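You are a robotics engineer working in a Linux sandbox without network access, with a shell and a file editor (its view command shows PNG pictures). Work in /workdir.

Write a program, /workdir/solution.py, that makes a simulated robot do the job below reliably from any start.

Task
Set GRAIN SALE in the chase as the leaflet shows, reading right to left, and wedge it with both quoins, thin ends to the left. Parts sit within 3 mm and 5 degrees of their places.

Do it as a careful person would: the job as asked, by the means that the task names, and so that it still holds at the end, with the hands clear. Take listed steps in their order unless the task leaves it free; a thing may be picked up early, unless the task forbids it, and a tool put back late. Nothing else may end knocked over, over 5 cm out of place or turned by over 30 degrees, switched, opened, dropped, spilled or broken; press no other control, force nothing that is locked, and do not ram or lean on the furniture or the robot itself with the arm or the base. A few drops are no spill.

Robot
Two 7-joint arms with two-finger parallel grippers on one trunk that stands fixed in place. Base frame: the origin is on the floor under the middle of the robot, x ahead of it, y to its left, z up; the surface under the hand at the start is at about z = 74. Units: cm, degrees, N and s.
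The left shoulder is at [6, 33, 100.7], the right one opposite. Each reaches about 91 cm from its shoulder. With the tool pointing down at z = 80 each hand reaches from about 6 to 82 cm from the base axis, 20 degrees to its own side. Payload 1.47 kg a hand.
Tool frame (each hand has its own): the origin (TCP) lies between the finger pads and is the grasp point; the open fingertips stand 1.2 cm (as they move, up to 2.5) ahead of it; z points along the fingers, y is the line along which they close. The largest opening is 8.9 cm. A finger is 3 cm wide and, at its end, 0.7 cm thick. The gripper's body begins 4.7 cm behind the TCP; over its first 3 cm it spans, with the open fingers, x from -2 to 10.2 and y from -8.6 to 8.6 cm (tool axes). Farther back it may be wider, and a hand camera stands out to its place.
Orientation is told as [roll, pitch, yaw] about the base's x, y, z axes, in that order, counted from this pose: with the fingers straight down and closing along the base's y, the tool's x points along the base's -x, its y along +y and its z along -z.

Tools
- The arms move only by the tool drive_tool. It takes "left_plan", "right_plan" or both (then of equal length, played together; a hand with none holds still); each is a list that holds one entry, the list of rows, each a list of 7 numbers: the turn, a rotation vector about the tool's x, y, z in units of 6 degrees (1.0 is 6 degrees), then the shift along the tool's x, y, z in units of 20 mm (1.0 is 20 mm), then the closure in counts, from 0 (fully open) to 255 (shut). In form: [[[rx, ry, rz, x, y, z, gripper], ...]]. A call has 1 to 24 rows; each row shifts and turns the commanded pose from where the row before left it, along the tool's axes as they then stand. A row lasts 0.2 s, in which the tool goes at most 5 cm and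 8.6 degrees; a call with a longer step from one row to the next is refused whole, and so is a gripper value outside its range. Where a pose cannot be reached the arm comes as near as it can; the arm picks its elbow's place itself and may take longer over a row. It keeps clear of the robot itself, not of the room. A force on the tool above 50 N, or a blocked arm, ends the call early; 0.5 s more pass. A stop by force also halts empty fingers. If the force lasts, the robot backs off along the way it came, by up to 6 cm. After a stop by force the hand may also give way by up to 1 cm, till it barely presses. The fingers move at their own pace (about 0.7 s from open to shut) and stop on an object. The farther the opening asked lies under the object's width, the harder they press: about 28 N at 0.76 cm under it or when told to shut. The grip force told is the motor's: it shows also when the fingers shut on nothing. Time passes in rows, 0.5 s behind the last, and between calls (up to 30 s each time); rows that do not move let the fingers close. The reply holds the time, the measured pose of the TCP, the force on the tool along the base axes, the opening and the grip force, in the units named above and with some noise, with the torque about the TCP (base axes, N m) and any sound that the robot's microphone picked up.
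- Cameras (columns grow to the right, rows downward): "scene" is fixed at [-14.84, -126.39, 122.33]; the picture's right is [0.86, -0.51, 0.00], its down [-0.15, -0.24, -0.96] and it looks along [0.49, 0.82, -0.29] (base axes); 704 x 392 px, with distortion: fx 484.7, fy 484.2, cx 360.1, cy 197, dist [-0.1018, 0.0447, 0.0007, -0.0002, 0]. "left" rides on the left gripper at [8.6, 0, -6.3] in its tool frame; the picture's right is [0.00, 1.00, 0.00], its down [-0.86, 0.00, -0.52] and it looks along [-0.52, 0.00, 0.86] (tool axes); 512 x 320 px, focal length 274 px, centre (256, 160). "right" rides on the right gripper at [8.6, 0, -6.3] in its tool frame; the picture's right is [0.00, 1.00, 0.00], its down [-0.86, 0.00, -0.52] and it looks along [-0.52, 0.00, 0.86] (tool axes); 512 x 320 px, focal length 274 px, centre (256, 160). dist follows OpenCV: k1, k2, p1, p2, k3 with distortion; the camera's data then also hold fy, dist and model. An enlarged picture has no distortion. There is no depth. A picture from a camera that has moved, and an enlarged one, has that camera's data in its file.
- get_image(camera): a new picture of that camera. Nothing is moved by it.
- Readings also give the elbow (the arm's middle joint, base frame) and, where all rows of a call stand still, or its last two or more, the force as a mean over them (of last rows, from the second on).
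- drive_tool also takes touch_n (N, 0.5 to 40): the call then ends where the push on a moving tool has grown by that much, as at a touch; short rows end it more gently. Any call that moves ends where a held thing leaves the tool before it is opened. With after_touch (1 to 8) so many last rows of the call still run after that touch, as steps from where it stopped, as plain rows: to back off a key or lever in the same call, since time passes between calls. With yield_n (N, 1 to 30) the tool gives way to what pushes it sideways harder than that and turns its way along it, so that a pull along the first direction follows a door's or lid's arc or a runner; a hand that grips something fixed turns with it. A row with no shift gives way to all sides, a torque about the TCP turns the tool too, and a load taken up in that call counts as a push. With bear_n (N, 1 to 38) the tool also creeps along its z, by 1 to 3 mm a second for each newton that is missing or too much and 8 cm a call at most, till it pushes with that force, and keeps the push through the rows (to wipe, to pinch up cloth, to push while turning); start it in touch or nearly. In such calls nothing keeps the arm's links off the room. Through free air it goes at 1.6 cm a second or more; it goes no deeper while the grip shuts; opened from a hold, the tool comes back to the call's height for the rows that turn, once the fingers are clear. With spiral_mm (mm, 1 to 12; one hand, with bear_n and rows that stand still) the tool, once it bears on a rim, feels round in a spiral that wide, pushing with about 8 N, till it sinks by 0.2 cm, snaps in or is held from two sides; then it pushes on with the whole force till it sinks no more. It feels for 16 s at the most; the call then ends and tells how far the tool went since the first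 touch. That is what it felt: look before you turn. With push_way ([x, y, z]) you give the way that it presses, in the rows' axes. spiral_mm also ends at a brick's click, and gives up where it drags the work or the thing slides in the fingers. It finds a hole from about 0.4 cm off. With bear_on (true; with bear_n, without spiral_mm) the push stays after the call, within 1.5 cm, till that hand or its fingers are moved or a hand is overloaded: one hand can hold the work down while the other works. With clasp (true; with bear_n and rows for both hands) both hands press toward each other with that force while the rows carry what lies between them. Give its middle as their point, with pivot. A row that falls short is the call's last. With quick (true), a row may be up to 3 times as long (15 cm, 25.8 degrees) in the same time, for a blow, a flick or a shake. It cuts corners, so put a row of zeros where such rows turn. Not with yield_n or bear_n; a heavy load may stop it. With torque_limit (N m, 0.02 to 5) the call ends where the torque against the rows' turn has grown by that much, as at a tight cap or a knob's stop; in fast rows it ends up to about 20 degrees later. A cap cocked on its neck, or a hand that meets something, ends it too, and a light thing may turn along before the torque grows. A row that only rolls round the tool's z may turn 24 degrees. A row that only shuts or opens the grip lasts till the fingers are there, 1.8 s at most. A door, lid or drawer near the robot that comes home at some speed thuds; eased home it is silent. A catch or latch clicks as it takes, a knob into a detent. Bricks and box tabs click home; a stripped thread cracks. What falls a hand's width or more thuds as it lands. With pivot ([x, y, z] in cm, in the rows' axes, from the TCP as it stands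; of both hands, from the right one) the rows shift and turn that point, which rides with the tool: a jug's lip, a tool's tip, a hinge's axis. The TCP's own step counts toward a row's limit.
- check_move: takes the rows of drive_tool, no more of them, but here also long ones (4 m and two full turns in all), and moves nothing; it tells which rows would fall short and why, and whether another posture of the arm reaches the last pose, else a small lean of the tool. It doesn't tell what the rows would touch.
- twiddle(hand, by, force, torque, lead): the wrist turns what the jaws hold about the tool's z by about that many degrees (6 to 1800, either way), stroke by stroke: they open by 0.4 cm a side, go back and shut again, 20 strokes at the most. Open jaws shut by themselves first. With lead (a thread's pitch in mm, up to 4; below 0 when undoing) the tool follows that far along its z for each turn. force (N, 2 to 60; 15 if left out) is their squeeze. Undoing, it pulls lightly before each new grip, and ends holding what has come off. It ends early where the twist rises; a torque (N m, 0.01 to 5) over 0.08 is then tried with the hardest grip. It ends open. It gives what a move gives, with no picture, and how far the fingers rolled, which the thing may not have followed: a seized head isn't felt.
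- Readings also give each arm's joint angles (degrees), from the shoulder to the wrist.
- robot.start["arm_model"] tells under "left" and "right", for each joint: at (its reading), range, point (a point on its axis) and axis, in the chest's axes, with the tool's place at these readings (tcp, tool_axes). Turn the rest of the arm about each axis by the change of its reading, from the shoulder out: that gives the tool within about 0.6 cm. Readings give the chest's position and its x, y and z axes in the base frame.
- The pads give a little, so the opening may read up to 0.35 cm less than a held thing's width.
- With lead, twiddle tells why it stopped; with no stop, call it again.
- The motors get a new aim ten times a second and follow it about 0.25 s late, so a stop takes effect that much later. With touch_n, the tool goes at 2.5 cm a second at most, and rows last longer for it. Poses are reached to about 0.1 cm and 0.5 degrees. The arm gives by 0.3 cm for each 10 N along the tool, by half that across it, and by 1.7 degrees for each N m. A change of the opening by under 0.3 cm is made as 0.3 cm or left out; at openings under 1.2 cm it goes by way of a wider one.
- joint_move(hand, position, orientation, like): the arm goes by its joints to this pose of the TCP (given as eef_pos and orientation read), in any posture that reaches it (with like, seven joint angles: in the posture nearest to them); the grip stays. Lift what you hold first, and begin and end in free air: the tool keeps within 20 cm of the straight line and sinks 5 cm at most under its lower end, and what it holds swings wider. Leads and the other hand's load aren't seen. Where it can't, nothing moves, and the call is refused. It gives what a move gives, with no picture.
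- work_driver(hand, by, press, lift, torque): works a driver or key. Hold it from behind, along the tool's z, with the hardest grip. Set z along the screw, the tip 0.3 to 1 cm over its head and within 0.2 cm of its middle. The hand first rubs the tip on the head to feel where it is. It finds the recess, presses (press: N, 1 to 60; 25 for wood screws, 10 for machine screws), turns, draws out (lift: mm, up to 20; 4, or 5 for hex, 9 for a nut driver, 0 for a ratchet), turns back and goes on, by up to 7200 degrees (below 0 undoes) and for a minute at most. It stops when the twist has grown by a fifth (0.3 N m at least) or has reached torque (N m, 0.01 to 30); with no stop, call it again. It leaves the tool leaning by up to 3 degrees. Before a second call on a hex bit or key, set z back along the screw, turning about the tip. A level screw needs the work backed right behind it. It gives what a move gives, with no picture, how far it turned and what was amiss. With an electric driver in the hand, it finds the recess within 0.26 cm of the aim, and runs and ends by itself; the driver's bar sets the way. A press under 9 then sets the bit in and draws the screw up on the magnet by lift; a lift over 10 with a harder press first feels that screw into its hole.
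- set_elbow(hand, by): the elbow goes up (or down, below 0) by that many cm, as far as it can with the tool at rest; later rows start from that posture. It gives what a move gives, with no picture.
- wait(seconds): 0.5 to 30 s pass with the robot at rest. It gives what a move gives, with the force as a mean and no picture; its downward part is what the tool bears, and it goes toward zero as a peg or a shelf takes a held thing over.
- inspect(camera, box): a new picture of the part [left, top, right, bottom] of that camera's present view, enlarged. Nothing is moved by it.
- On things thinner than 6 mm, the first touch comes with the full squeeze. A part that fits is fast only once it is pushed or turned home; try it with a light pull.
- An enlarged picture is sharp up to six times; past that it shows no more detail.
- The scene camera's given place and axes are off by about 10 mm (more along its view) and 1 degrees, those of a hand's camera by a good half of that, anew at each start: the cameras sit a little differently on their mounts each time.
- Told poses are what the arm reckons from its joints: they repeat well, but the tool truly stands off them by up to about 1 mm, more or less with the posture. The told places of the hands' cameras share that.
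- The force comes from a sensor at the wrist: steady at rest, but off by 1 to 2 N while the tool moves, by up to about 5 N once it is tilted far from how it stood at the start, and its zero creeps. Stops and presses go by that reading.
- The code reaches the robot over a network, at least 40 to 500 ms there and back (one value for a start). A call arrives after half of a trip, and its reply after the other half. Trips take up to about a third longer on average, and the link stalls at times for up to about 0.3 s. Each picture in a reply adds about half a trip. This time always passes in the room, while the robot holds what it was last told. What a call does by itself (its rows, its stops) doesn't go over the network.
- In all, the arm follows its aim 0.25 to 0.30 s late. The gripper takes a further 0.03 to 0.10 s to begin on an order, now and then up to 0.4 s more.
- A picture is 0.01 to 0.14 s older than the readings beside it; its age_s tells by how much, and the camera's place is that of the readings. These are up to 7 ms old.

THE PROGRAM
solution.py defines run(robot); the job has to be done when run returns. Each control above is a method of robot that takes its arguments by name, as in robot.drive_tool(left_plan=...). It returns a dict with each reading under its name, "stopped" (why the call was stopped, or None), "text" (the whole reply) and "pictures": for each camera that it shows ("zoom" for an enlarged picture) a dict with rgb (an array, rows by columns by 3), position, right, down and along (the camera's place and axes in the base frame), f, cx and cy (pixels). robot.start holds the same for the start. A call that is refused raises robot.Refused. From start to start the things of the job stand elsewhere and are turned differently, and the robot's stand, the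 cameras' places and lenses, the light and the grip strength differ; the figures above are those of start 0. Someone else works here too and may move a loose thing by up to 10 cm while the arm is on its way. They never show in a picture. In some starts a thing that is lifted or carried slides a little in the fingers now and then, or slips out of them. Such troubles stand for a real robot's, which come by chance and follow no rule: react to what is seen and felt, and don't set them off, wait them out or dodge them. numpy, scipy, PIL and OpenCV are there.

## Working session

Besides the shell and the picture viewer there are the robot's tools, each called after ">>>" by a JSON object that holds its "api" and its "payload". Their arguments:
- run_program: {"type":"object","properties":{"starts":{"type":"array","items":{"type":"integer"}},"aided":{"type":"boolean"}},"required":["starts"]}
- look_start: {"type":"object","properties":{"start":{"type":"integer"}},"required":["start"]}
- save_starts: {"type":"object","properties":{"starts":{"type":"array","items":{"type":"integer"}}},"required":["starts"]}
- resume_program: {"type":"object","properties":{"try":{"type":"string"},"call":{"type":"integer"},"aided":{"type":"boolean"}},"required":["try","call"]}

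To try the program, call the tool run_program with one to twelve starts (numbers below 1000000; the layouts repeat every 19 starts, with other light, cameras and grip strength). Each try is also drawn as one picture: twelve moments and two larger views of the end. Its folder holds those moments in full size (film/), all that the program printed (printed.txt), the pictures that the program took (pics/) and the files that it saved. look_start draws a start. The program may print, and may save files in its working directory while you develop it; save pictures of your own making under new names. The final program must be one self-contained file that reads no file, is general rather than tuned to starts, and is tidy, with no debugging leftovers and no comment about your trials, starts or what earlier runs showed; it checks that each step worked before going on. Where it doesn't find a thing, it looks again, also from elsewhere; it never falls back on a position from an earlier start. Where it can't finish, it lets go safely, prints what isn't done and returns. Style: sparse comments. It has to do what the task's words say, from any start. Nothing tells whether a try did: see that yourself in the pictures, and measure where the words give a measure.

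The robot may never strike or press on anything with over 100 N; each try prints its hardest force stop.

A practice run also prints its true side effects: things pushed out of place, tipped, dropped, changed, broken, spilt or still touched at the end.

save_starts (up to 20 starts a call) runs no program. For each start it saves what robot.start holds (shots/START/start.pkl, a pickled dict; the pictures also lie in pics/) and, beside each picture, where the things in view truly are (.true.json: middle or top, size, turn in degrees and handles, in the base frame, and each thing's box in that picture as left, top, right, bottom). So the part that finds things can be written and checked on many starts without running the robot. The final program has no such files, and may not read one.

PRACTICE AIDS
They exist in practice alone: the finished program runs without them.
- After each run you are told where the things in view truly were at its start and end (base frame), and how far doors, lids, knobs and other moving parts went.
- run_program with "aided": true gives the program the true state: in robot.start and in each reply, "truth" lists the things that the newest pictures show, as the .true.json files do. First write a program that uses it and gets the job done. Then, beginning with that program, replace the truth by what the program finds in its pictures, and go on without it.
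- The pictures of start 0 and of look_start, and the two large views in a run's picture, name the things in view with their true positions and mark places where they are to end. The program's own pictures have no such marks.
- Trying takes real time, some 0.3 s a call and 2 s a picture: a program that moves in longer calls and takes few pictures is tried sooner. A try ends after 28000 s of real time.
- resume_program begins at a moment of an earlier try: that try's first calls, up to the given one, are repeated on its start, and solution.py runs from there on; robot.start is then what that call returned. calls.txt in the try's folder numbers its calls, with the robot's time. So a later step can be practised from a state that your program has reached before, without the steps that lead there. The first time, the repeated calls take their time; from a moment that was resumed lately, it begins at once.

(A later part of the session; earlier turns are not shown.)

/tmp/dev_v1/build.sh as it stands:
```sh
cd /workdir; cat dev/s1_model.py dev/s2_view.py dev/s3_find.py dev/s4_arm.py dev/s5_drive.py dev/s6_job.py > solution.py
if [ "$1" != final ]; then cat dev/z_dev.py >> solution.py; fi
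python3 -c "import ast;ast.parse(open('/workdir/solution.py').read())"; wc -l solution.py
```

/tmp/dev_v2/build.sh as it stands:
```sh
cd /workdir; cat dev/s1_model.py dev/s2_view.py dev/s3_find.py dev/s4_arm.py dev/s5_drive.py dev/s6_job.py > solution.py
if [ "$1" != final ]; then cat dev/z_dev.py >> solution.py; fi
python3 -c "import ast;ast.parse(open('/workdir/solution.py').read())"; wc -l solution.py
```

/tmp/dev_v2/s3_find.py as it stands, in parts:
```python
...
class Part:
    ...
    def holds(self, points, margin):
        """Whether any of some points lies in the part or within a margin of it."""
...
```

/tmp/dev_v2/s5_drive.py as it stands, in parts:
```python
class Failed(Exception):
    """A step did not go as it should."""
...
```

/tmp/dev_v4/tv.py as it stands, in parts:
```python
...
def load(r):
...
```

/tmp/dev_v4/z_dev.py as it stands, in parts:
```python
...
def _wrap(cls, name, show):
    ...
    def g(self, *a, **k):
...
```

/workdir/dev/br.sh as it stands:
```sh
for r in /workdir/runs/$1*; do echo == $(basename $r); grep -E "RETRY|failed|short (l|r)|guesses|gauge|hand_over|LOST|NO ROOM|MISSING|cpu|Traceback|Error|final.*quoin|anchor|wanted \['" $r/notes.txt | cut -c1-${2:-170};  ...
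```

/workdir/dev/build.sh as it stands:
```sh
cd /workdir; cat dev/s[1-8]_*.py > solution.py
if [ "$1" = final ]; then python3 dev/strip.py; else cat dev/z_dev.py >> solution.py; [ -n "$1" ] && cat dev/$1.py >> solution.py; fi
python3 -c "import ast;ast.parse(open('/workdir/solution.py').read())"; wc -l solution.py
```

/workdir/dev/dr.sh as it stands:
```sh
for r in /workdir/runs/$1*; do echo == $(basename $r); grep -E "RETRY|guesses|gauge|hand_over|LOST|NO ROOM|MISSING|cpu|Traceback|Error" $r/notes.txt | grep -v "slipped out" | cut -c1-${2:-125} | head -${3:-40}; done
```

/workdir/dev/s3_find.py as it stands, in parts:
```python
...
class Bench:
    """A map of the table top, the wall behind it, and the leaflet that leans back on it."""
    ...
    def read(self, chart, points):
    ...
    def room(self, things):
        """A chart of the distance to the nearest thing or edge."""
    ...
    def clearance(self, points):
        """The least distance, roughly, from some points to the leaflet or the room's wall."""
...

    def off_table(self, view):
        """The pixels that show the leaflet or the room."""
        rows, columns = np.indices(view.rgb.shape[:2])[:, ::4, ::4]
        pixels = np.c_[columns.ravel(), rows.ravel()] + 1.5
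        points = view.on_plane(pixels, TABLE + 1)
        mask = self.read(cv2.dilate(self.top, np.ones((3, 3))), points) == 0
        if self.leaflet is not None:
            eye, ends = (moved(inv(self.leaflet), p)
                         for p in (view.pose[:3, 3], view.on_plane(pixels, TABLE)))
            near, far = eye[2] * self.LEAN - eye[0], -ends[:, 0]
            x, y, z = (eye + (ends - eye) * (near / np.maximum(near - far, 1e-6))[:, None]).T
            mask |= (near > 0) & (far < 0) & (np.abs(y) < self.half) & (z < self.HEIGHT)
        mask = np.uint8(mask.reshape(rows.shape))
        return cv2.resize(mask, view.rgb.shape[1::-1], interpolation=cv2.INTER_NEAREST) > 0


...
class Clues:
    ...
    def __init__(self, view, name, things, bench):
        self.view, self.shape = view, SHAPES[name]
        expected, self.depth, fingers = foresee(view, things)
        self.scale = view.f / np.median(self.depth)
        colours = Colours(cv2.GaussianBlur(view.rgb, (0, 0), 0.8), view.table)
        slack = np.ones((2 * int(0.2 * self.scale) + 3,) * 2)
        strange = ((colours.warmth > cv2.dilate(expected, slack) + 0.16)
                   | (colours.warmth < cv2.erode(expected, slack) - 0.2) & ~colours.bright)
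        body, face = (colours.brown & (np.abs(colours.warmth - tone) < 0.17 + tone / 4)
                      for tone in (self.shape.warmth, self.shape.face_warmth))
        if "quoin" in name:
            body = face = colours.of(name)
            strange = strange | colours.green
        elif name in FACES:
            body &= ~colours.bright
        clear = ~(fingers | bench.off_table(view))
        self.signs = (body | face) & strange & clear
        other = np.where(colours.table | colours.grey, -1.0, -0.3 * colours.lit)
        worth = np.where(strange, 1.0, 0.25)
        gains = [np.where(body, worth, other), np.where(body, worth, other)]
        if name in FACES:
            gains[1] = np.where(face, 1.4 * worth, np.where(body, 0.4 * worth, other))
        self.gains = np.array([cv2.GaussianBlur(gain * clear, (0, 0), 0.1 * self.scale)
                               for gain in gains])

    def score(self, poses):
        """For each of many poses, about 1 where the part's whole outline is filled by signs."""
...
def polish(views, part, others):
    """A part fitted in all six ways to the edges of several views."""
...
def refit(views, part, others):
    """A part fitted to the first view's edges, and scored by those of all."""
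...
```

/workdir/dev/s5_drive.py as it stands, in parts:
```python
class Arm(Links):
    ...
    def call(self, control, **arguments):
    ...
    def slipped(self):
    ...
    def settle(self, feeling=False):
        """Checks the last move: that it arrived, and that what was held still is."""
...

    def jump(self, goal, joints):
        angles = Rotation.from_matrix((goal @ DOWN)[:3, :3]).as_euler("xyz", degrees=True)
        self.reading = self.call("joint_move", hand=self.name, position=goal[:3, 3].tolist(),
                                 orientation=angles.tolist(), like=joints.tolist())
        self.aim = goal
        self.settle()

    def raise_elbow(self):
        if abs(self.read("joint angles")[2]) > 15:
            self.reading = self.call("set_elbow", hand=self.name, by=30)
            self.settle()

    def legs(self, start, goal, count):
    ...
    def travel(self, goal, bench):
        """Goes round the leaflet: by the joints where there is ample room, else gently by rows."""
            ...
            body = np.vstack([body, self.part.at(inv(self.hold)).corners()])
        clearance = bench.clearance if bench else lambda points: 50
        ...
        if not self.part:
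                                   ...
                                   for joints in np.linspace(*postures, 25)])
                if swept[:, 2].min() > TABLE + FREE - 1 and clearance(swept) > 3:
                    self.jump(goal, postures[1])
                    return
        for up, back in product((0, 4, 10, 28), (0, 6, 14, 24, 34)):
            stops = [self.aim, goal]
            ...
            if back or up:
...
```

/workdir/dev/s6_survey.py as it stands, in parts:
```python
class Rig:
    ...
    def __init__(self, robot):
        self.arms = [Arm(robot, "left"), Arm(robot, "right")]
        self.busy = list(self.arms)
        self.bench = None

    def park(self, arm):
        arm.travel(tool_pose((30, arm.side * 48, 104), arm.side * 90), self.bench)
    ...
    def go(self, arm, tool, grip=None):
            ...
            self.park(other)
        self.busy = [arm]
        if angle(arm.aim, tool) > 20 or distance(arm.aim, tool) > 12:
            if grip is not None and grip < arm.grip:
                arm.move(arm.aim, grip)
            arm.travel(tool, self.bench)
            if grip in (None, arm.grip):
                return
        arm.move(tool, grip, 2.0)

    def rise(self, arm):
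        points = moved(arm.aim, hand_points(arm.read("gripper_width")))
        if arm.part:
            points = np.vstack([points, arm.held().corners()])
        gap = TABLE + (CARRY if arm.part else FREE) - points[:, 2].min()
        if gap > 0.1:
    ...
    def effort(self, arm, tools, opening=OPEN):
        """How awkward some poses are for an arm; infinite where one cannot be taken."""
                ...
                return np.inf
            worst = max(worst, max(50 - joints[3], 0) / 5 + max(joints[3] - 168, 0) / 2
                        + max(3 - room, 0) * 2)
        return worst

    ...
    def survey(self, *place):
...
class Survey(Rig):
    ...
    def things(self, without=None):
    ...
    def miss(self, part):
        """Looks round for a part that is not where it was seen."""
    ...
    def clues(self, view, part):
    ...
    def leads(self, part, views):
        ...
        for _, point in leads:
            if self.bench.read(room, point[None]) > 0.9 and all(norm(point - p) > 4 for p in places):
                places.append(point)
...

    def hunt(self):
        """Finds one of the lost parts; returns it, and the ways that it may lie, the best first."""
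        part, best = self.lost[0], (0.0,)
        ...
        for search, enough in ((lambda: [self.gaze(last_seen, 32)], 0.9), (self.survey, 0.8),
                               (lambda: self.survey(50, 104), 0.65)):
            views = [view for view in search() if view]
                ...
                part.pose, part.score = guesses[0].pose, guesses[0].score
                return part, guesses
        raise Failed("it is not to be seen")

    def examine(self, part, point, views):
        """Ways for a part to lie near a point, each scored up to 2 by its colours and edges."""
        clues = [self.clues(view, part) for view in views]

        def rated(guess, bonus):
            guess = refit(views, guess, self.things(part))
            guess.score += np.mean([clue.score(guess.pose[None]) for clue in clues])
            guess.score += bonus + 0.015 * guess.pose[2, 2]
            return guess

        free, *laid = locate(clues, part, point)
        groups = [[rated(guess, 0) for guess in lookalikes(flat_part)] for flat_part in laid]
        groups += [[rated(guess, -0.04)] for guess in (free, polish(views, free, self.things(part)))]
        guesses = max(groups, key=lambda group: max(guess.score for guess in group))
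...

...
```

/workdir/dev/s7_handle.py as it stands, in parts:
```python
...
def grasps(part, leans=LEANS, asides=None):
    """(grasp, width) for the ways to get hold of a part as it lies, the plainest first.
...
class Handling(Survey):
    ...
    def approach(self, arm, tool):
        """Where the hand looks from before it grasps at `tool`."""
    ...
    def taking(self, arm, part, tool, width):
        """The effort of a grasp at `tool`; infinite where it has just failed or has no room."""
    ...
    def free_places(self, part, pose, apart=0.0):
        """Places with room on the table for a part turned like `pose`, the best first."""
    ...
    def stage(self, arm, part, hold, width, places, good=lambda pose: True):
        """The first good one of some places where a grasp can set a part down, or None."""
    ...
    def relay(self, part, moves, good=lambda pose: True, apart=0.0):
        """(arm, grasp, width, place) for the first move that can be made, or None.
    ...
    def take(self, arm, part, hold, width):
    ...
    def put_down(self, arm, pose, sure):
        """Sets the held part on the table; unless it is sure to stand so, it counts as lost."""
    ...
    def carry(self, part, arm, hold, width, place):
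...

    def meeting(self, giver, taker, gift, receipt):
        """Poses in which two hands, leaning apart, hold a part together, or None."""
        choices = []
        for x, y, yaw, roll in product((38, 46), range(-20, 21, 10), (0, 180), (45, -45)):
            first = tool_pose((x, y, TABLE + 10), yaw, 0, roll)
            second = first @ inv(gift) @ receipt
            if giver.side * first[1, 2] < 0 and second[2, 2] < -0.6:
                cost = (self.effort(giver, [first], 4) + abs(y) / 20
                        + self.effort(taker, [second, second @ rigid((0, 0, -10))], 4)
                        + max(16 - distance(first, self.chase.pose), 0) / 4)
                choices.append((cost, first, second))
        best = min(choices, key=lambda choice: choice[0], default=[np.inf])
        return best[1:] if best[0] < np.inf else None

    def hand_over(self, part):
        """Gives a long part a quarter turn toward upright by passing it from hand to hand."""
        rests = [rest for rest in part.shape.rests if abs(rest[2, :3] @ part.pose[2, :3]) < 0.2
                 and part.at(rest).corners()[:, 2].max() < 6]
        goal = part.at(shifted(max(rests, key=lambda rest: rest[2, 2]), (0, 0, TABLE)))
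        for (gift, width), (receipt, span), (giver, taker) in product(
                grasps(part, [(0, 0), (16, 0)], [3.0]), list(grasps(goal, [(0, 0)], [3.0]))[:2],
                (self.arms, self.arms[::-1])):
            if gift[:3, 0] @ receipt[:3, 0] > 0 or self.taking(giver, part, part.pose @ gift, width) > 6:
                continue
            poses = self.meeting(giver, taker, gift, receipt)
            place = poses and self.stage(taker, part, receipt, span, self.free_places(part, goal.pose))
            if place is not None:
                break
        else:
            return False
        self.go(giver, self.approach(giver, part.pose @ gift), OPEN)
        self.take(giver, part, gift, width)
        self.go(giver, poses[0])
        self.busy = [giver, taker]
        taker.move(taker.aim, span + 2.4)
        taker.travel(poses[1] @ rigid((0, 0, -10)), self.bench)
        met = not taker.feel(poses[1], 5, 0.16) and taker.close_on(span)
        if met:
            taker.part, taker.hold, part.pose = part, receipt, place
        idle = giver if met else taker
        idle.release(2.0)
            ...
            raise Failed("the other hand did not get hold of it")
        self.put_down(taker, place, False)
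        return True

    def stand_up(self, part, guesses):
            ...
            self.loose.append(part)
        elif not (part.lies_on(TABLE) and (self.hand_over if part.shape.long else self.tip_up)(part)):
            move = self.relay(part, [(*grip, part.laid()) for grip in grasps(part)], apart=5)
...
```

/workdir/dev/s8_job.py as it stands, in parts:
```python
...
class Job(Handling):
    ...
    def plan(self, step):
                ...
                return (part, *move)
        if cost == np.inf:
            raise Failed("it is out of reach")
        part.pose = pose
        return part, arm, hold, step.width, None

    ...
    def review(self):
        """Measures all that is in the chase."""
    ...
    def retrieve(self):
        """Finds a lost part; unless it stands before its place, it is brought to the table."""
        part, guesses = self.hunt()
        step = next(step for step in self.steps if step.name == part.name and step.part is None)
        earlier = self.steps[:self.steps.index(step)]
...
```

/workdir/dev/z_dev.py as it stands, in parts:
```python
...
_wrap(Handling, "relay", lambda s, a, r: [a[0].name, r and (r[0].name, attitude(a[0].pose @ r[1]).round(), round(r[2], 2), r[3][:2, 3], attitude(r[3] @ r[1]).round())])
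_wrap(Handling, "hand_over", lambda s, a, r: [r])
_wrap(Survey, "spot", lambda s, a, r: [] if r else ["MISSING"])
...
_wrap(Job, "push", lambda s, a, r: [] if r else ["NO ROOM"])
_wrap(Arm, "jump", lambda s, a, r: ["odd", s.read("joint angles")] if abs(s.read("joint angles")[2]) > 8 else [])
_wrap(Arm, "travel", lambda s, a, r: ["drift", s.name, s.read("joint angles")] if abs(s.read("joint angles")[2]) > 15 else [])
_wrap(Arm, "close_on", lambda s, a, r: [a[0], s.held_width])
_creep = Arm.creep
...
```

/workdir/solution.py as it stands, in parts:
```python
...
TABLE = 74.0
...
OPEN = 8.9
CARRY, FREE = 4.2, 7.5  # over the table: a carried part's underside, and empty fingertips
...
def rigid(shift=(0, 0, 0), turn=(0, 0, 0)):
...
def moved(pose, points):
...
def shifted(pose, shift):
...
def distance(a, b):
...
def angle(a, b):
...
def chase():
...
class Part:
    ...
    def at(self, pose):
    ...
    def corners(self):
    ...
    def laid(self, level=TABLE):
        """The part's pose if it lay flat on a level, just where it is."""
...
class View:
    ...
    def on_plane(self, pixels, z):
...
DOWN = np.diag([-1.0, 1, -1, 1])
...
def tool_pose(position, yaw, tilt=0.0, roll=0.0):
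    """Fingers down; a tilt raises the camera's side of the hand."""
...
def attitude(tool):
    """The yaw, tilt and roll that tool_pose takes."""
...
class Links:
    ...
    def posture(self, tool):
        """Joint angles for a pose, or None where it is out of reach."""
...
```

```bash
cd /workdir; python3 - <<'EOF'
def sub(f, a, b, n=1):
    s = open(f).read(); assert s.count(a) == n, (f, a, s.count(a)); open(f, "w").write(s.replace(a, b))
# 1 refused jump
sub("dev/s5_drive.py", """    def jump(self, goal, joints):
        angles = Rotation.from_matrix((goal @ DOWN)[:3, :3]).as_euler("xyz", degrees=True)
        self.reading = self.call("joint_move", hand=self.name, position=goal[:3, 3].tolist(),
                                 orientation=angles.tolist(), like=joints.tolist())
        self.aim = goal
        self.settle()
""", """    def jump(self, goal, joints):
        \"\"\"Goes by the joints; false where the robot finds no way.\"\"\"
        angles = Rotation.from_matrix((goal @ DOWN)[:3, :3]).as_euler("xyz", degrees=True)
        try:
            self.reading = self.call("joint_move", hand=self.name, position=goal[:3, 3].tolist(),
                                     orientation=angles.tolist(), like=joints.tolist())
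        except Failed:
            return False
        self.aim = goal
        self.settle()
        return True
""")
sub("dev/s5_drive.py", """                if swept[:, 2].min() > TABLE + FREE - 1 and clearance(swept) > 3:
                    self.jump(goal, postures[1])
                    return
""", """                ample = swept[:, 2].min() > TABLE + FREE - 1 and clearance(swept) > 3
                if ample and self.jump(goal, postures[1]):
                    return
""")
# 2 shunned poses
sub("dev/s6_survey.py", """        self.busy = list(self.arms)
        self.bench = None
""", """        self.busy = list(self.arms)
        self.bench = None
        self.missed = []  # poses that a hand set out for and did not reach
""")
sub("dev/s6_survey.py", """        self.busy = [arm]
        if angle(arm.aim, tool) > 20 or distance(arm.aim, tool) > 12:
            if grip is not None and grip < arm.grip:
                arm.move(arm.aim, grip)
            arm.travel(tool, self.bench)
            if grip in (None, arm.grip):
                return
        arm.move(tool, grip, 2.0)
""", """        self.busy = [arm]
        try:
            if angle(arm.aim, tool) > 20 or distance(arm.aim, tool) > 12:
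                if grip is not None and grip < arm.grip:
                    arm.move(arm.aim, grip)
                arm.travel(tool, self.bench)
                if grip in (None, arm.grip):
                    return
            arm.move(tool, grip, 2.0)
        except Failed:
            if not arm.slipped():
                self.missed.append((arm, tool))
            raise
""")
sub("dev/s6_survey.py", """            worst = max(worst, max(50 - joints[3], 0) / 5 + max(joints[3] - 168, 0) / 2
                        + max(3 - room, 0) * 2)
""", """            misses = sum(other is arm and distance(tool, pose) < 4 and angle(tool, pose) < 20
                         for other, pose in self.missed)
            worst = max(worst, max(50 - joints[3], 0) / 5 + max(joints[3] - 168, 0) / 2
                        + max(3 - room, 0) * 2 + 5 * misses)
""")
# 3 strict mask
sub("dev/s3_find.py", """    def off_table(self, view):
        \"\"\"The pixels that show the leaflet or the room.\"\"\"
""", """    def off_table(self, view, wary=False):
        \"\"\"The pixels that show the leaflet or the room; if wary, also the table's rim.\"\"\"
""")
sub("dev/s3_find.py", """        points = view.on_plane(pixels, TABLE + 1)
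        mask = self.read(cv2.dilate(self.top, np.ones((3, 3))), points) == 0
        if self.leaflet is not None:
            eye, ends = (moved(inv(self.leaflet), p)
                         for p in (view.pose[:3, 3], view.on_plane(pixels, TABLE)))
""", """        points = view.on_plane(pixels, TABLE)
        mask = self.read(cv2.dilate(self.top, np.ones((3, 3))), view.on_plane(pixels, TABLE + 1)) == 0
        if wary:
            mask |= self.read(cv2.erode(self.top, np.ones((3, 3))), points) == 0
        if self.leaflet is not None:
            eye, ends = (moved(inv(self.leaflet), p) for p in (view.pose[:3, 3], points))
""")
sub("dev/s3_find.py", "clear = ~(fingers | bench.off_table(view))", "clear = ~(fingers | bench.off_table(view, wary=True))")
# 4 plausibility
sub("dev/s6_survey.py", """        clues = [self.clues(view, part) for view in views]

        def rated(guess, bonus):
            guess = refit(views, guess, self.things(part))
            guess.score += np.mean([clue.score(guess.pose[None]) for clue in clues])
            guess.score += bonus + 0.015 * guess.pose[2, 2]
            return guess
""", """        clues, others = [self.clues(view, part) for view in views], self.things(part)

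        def rated(guess, bonus):
            guess = refit(views, guess, others)
            edges, core = moved(guess.pose, guess.shape.samples[:, :3]), guess.core()
            afloat = edges[:, 2].min() > TABLE + 0.35 and not any(o.holds(edges, 0.35) for o in others)
            sunk = any(other.holds(core) > len(core) / 8 for other in others)
            guess.score += np.mean([clue.score(guess.pose[None]) for clue in clues])
            guess.score += bonus + 0.015 * guess.pose[2, 2] - 0.3 * (afloat or sunk)
            return guess
""")
sub("dev/s6_survey.py", "for guess in (free, polish(views, free, self.things(part)))]", "for guess in (free, polish(views, free, others))]")
sub("dev/s6_survey.py", "(lambda: self.survey(50, 104), 0.65)):", "(lambda: self.survey(50, 104), 0.75)):")
sub("dev/s6_survey.py", """                return part, guesses
        raise Failed("it is not to be seen")
""", """                return part, guesses
        return None
""")
sub("dev/s6_survey.py", '''"""Finds one of the lost parts; returns it, and the ways that it may lie, the best first."""''',
    '''"""One of the lost parts and the ways that it may lie, the best first; or None."""''')
sub("dev/s6_survey.py", "self.bench.read(room, point[None]) > 0.9 and", "self.bench.read(room, point[None]) > 1.1 and")
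sub("dev/s8_job.py", """        part, guesses = self.hunt()
""", """        found = self.hunt()
        if found is None:
            self.review()
            raise Failed(f"the {self.lost[0].name} is not to be seen")
        part, guesses = found
""")
# 6 out of reach
sub("dev/s8_job.py", """        if cost == np.inf:
            raise Failed("it is out of reach")
""", """        if cost == np.inf:
            self.miss(part)
            raise Failed(f"the {part.name} is out of reach")
""")
# hand over
s = open("dev/s7_handle.py").read()
a = s.index("    def meeting("); b = s.index("        self.go(giver, self.approach(giver, part.pose @ gift), OPEN)")
s = s[:a] + '''    def meeting(self, giver, taker, gift, receipt):
        """Poses in which two hands, leaning apart, hold a part together, or None."""
        choices = []
        for x, y, yaw, roll in product((40, 48), (-15, 0, 15), range(0, 360, 20), (45, -45)):
            first = tool_pose((x, y, TABLE + 10), yaw, 0, roll)
            second = first @ inv(gift) @ receipt
            if giver.side * first[1, 2] < -0.5 and second[2, 2] < -0.6:
                cost = (self.effort(giver, [first], 4) + abs(y) / 20 + abs(first[0, 2])
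                        + self.effort(taker, [second, second @ rigid((0, 0, -10))], 4)
                        + max(16 - distance(first, self.chase.pose), 0) / 4)
                choices.append((cost, first, second))
        best = min(choices, key=lambda choice: choice[0], default=[np.inf])
        return best[1:] if best[0] < np.inf else None

    def passes(self, part):
        """The ways to give a long part a quarter turn toward upright, from hand to hand."""
        rests = [rest for rest in part.shape.rests if abs(rest[2, :3] @ part.pose[2, :3]) < 0.2
                 and part.at(rest).corners()[:, 2].max() < 6]
        goal = part.at(shifted(max(rests, key=lambda rest: rest[2, 2]), (0, 0, TABLE)))
        gifts, receipts = (list(grasps(p, [(0, 0)], [3.0]))[:2] for p in (part, goal))
        for (gift, width), (receipt, span), (giver, taker) in product(
                gifts, receipts, (self.arms, self.arms[::-1])):
            poses = gift[:3, 0] @ receipt[:3, 0] < 0 and self.meeting(giver, taker, gift, receipt)
            if poses:
                place = self.stage(taker, part, receipt, span, self.free_places(part, goal.pose))
                if place is not None:
                    yield giver, gift, width, (taker, receipt, span, poses, place)

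    def pass_up(self, part):
        """Passes a long part from hand to hand, or first lays it where that can be done."""
        passes = list(self.passes(part))

        def possible(pose):
            return [way for way in passes if self.taking(way[0], part, pose @ way[1], way[2]) < 6]

        if possible(part.pose):
            giver, gift, width, rest = possible(part.pose)[0]
            self.go(giver, self.approach(giver, part.pose @ gift), OPEN)
            self.take(giver, part, gift, width)
            self.hand_over(giver, *rest)
            return True
        move = passes and self.relay(part, [(*grip, part.pose) for grip in grasps(part)], possible)
        if move:
            self.carry(part, *move)
        return bool(move)

    def hand_over(self, giver, taker, receipt, span, poses, place):
        part = giver.part
''' + s[s.index("        self.go(giver, poses[0])"):]
s = s.replace("""        self.put_down(taker, place, False)
        return True
""", """        self.put_down(taker, place, False)
""").replace("(self.hand_over if part.shape.long else self.tip_up)", "(self.pass_up if part.shape.long else self.tip_up)")
open("dev/s7_handle.py", "w").write(s)
sub("dev/z_dev.py", '_wrap(Handling, "hand_over", lambda s, a, r: [r])', '_wrap(Handling, "pass_up", lambda s, a, r: ["hand_over", r])')
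sub("dev/z_dev.py", '''_wrap(Arm, "jump", lambda s, a, r: ["odd", s.read("joint angles")] if abs(s.read("joint angles")[2]) > 8 else [])
_wrap(Arm, "travel", lambda s, a, r: ["drift", s.name, s.read("joint angles")] if abs(s.read("joint angles")[2]) > 15 else [])
''', '''_wrap(Arm, "jump", lambda s, a, r: [] if r else ["REFUSED", s.aim[:3, 3], attitude(s.aim), a[0][:3, 3], attitude(a[0]), a[1]])
''')
EOF
sed -i 's/hand_over|/hand_over|REFUSED|/' dev/br.sh dev/dr.sh; sh dev/build.sh; cat > /tmp/t.py <<'EOF'
import sys,pickle,time
exec(open('/workdir/solution.py').read())
class R: pass
for run_,sh in (('020_start0',0),('020_start3',3),('020_start8',8)):
  L,b=pickle.load(open(f'runs/{run_}/log.pkl','rb')); r=R(); r.start=pickle.load(open(f"shots/{sh}/start.pkl",'rb'))
  job=Job(r); B=Bench.__new__(Bench); vars(B).update(b); job.bench=B
  p=L[27]
  job.chase=Part('chase',p['chase']); job.loose=[Part(n,q) for n,q in p['loose']]
  for name in ('rule','foot stick','short stick'):
    part=[q for q in job.loose if q.name==name][0]; keep=part.pose
    for turn in (90,-90):
        part.pose=keep@rigid(turn=(turn,0,0) if name!='short stick' else (0,turn,0)); part.pose=part.laid()
        t=time.time(); P=list(job.passes(part))
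        print(run_,name,turn,round(time.time()-t,1),[(g.name,round(job.taking(g,part,part.pose@gi,w),1),r[3][0][:2,3].round(),attitude(r[3][0]).round(),round(g.posture(r[3][0])[6]),round(r[0].posture(r[3][1])[6])) for g,gi,w,r in P])
    part.pose=keep
EOF
python3 /tmp/t.py | sed 's/array//g; s/np.float64//g' | cut -c1-330
```

```text
2205 solution.py
020_start0 rule 90 1.5 [('left', inf, ([40.,  0.]), ([ 40.,  -0., -45.]), -86, -43), ('right', 0.0, ([48., 15.]), ([160.,  -0., -45.]), -22, 127), ('left', inf, ([48.,  0.]), ([140.,  -0.,  45.]), -43, -86), ('right', inf, ([40.,  0.]), ([-40.,   0.,  45.]), -86, -42)]
020_start0 rule -90 1.5 [('left', inf, ([40.,  0.]), ([ 40.,  -0., -45.]), -86, -43), ('right', inf, ([48., 15.]), ([160.,  -0., -45.]), -22, 127), ('left', inf, ([48.,  0.]), ([140.,  -0.,  45.]), -43, -86), ('right', 0.0, ([40.,  0.]), ([-40.,   0.,  45.]), -86, -42)]
020_start0 foot stick 90 0.7 [('left', 0.0, ([40.,  0.]), ([ 40.,  -0., -45.]), -86, -38), ('right', 0.0, ([40.,  0.]), ([140.,   0., -45.]), 94, 124), ('left', 0.0, ([48.,  0.]), ([140.,  -0.,  45.]), -43, -81), ('right', inf, ([40.,  0.]), ([-40.,   0.,  45.]), -86, -47)]
020_start0 foot stick -90 0.7 [('left', 0.0, ([40.,  0.]), ([ 40.,  -0., -45.]), -86, -42), ('right', inf, ([48., 15.]), ([160.,  -0., -45.]), -22, 128), ('left', 0.0, ([48.,  0.]), ([140.,  -0.,  45.]), -43, -85), ('right', 0.0, ([40.,  0.]), ([-40.,   0.,  45.]), -86, -42)]Traceback (most recent call last):
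  File "/tmp/t.py", line 10, in <module>
    part=[q for q in job.loose if q.name==name][0]; keep=part.pose
         ~~~~~~~~~~~~~~~~~~~~~~~~~~~~~~~~~~~~~~^^^
IndexError: list index out of range
```

```bash
cd /workdir; ls; ls dev runs; wc -l dev/s*.py solution.py; cat dev/build.sh; cat dev/drop.py
```

```text
dev
lay.py
mont.py
pics
reach.py
rect.py
runs
shots
solution.py
start0
dev:
arm0.py
br.sh
build.sh
dr.sh
drop.py
e1.py
e2.py
e3.py
e4.py
far.py
glyph.py
last.py
mounts.pkl
pick.py
s1_model.py
s2_view.py
s3_find.py
s4_arm.py
s5_drive.py
s6_survey.py
s7_handle.py
s8_job.py
sheet.py
st.py
t1.py
t10.py
t11.py
t12.py
t13.py
t2.py
t3.py
t4.py
t5.py
t6.py
t7.py
t8.py
t9.py
tv.py
x1.py
xlib.py
z_dev.py

runs:
002_start1
003_start0
004_start0
005_start0
006_start0
006_start5
007_start0
007_start1
007_start15
007_start17
008_start15
009_start14
009_start17
009_start5
010_start0
010_start14
010_start17
010_start2
010_start5
010_start8
011_start0
011_start14
011_start2
012_start10
012_start11
012_start12
012_start13
012_start16
012_start18
012_start3
012_start4
012_start6
012_start7
012_start9
013_start9
014_start11
015_start18
016_start11
017_start11
017_start12
017_start18
017_start5
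017_start9
018_start114
018_start115
018_start116
018_start117
018_start118
018_start119
018_start120
018_start121
018_start122
018_start123
019_start0
019_start13
019_start14
019_start17
019_start5
019_start7
020_start0
020_start13
020_start16
020_start3
020_start8
   289 dev/s1_model.py
   229 dev/s2_view.py
   353 dev/s3_find.py
    94 dev/s4_arm.py
   190 dev/s5_drive.py
   287 dev/s6_survey.py
   261 dev/s7_handle.py
   431 dev/s8_job.py
     9 dev/sheet.py
    18 dev/st.py
  2205 solution.py
  4366 total
cd /workdir; cat dev/s[1-8]_*.py > solution.py
if [ "$1" = final ]; then python3 dev/strip.py; else cat dev/z_dev.py >> solution.py; [ -n "$1" ] && cat dev/$1.py >> solution.py; fi
python3 -c "import ast;ast.parse(open('/workdir/solution.py').read())"; wc -l solution.py


# ---- practice only: lets parts fall on the way, to exercise the recovery ----
MODE, COUNT = "way", 5
_travel, _state = Arm.travel, {}
def _travel2(self, goal, bench):
    if "rng" not in _state:
        _state["rng"] = rng = np.random.default_rng(int(abs(JOB.arms[0].mount[0, 3] * 1e6)) % 100000)
        _state["todo"] = set(rng.choice(17, COUNT, replace=False).tolist())
    rng = _state["rng"]
    caller = [f.name for f in traceback.extract_stack(limit=5)]
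    if self.part and "set_in" in caller and len(JOB.placed) in _state["todo"]:
        _state["todo"].discard(len(JOB.placed))
        if MODE == "way":
            left = rng.uniform(0, 14)
            part = max(1 - left / distance(self.aim, goal), 0)
            spot = self.legs(self.aim, goal, 50)[int(part * 49)]
            _travel(self, spot, bench)
        else:
            self.lift(5)
            self.move(self.aim @ rigid(turn=(rng.choice([-1, 1]) * rng.uniform(35, 50), 0, 0) if rng.random() < .6 else (0, rng.uniform(40, 55), 0)))
        JOB.note("RETRY-INJECT", self.part.name, inv(JOB.chase.pose) @ self.held().pose)
        grip, self.grip = self.grip, min(self.held_width + 1.5, OPEN)
        self.drive([self.aim])
        self.grip = grip
        self.drive([self.aim])
        self.settle()
    _travel(self, goal, bench)
Arm.travel = _travel2
```

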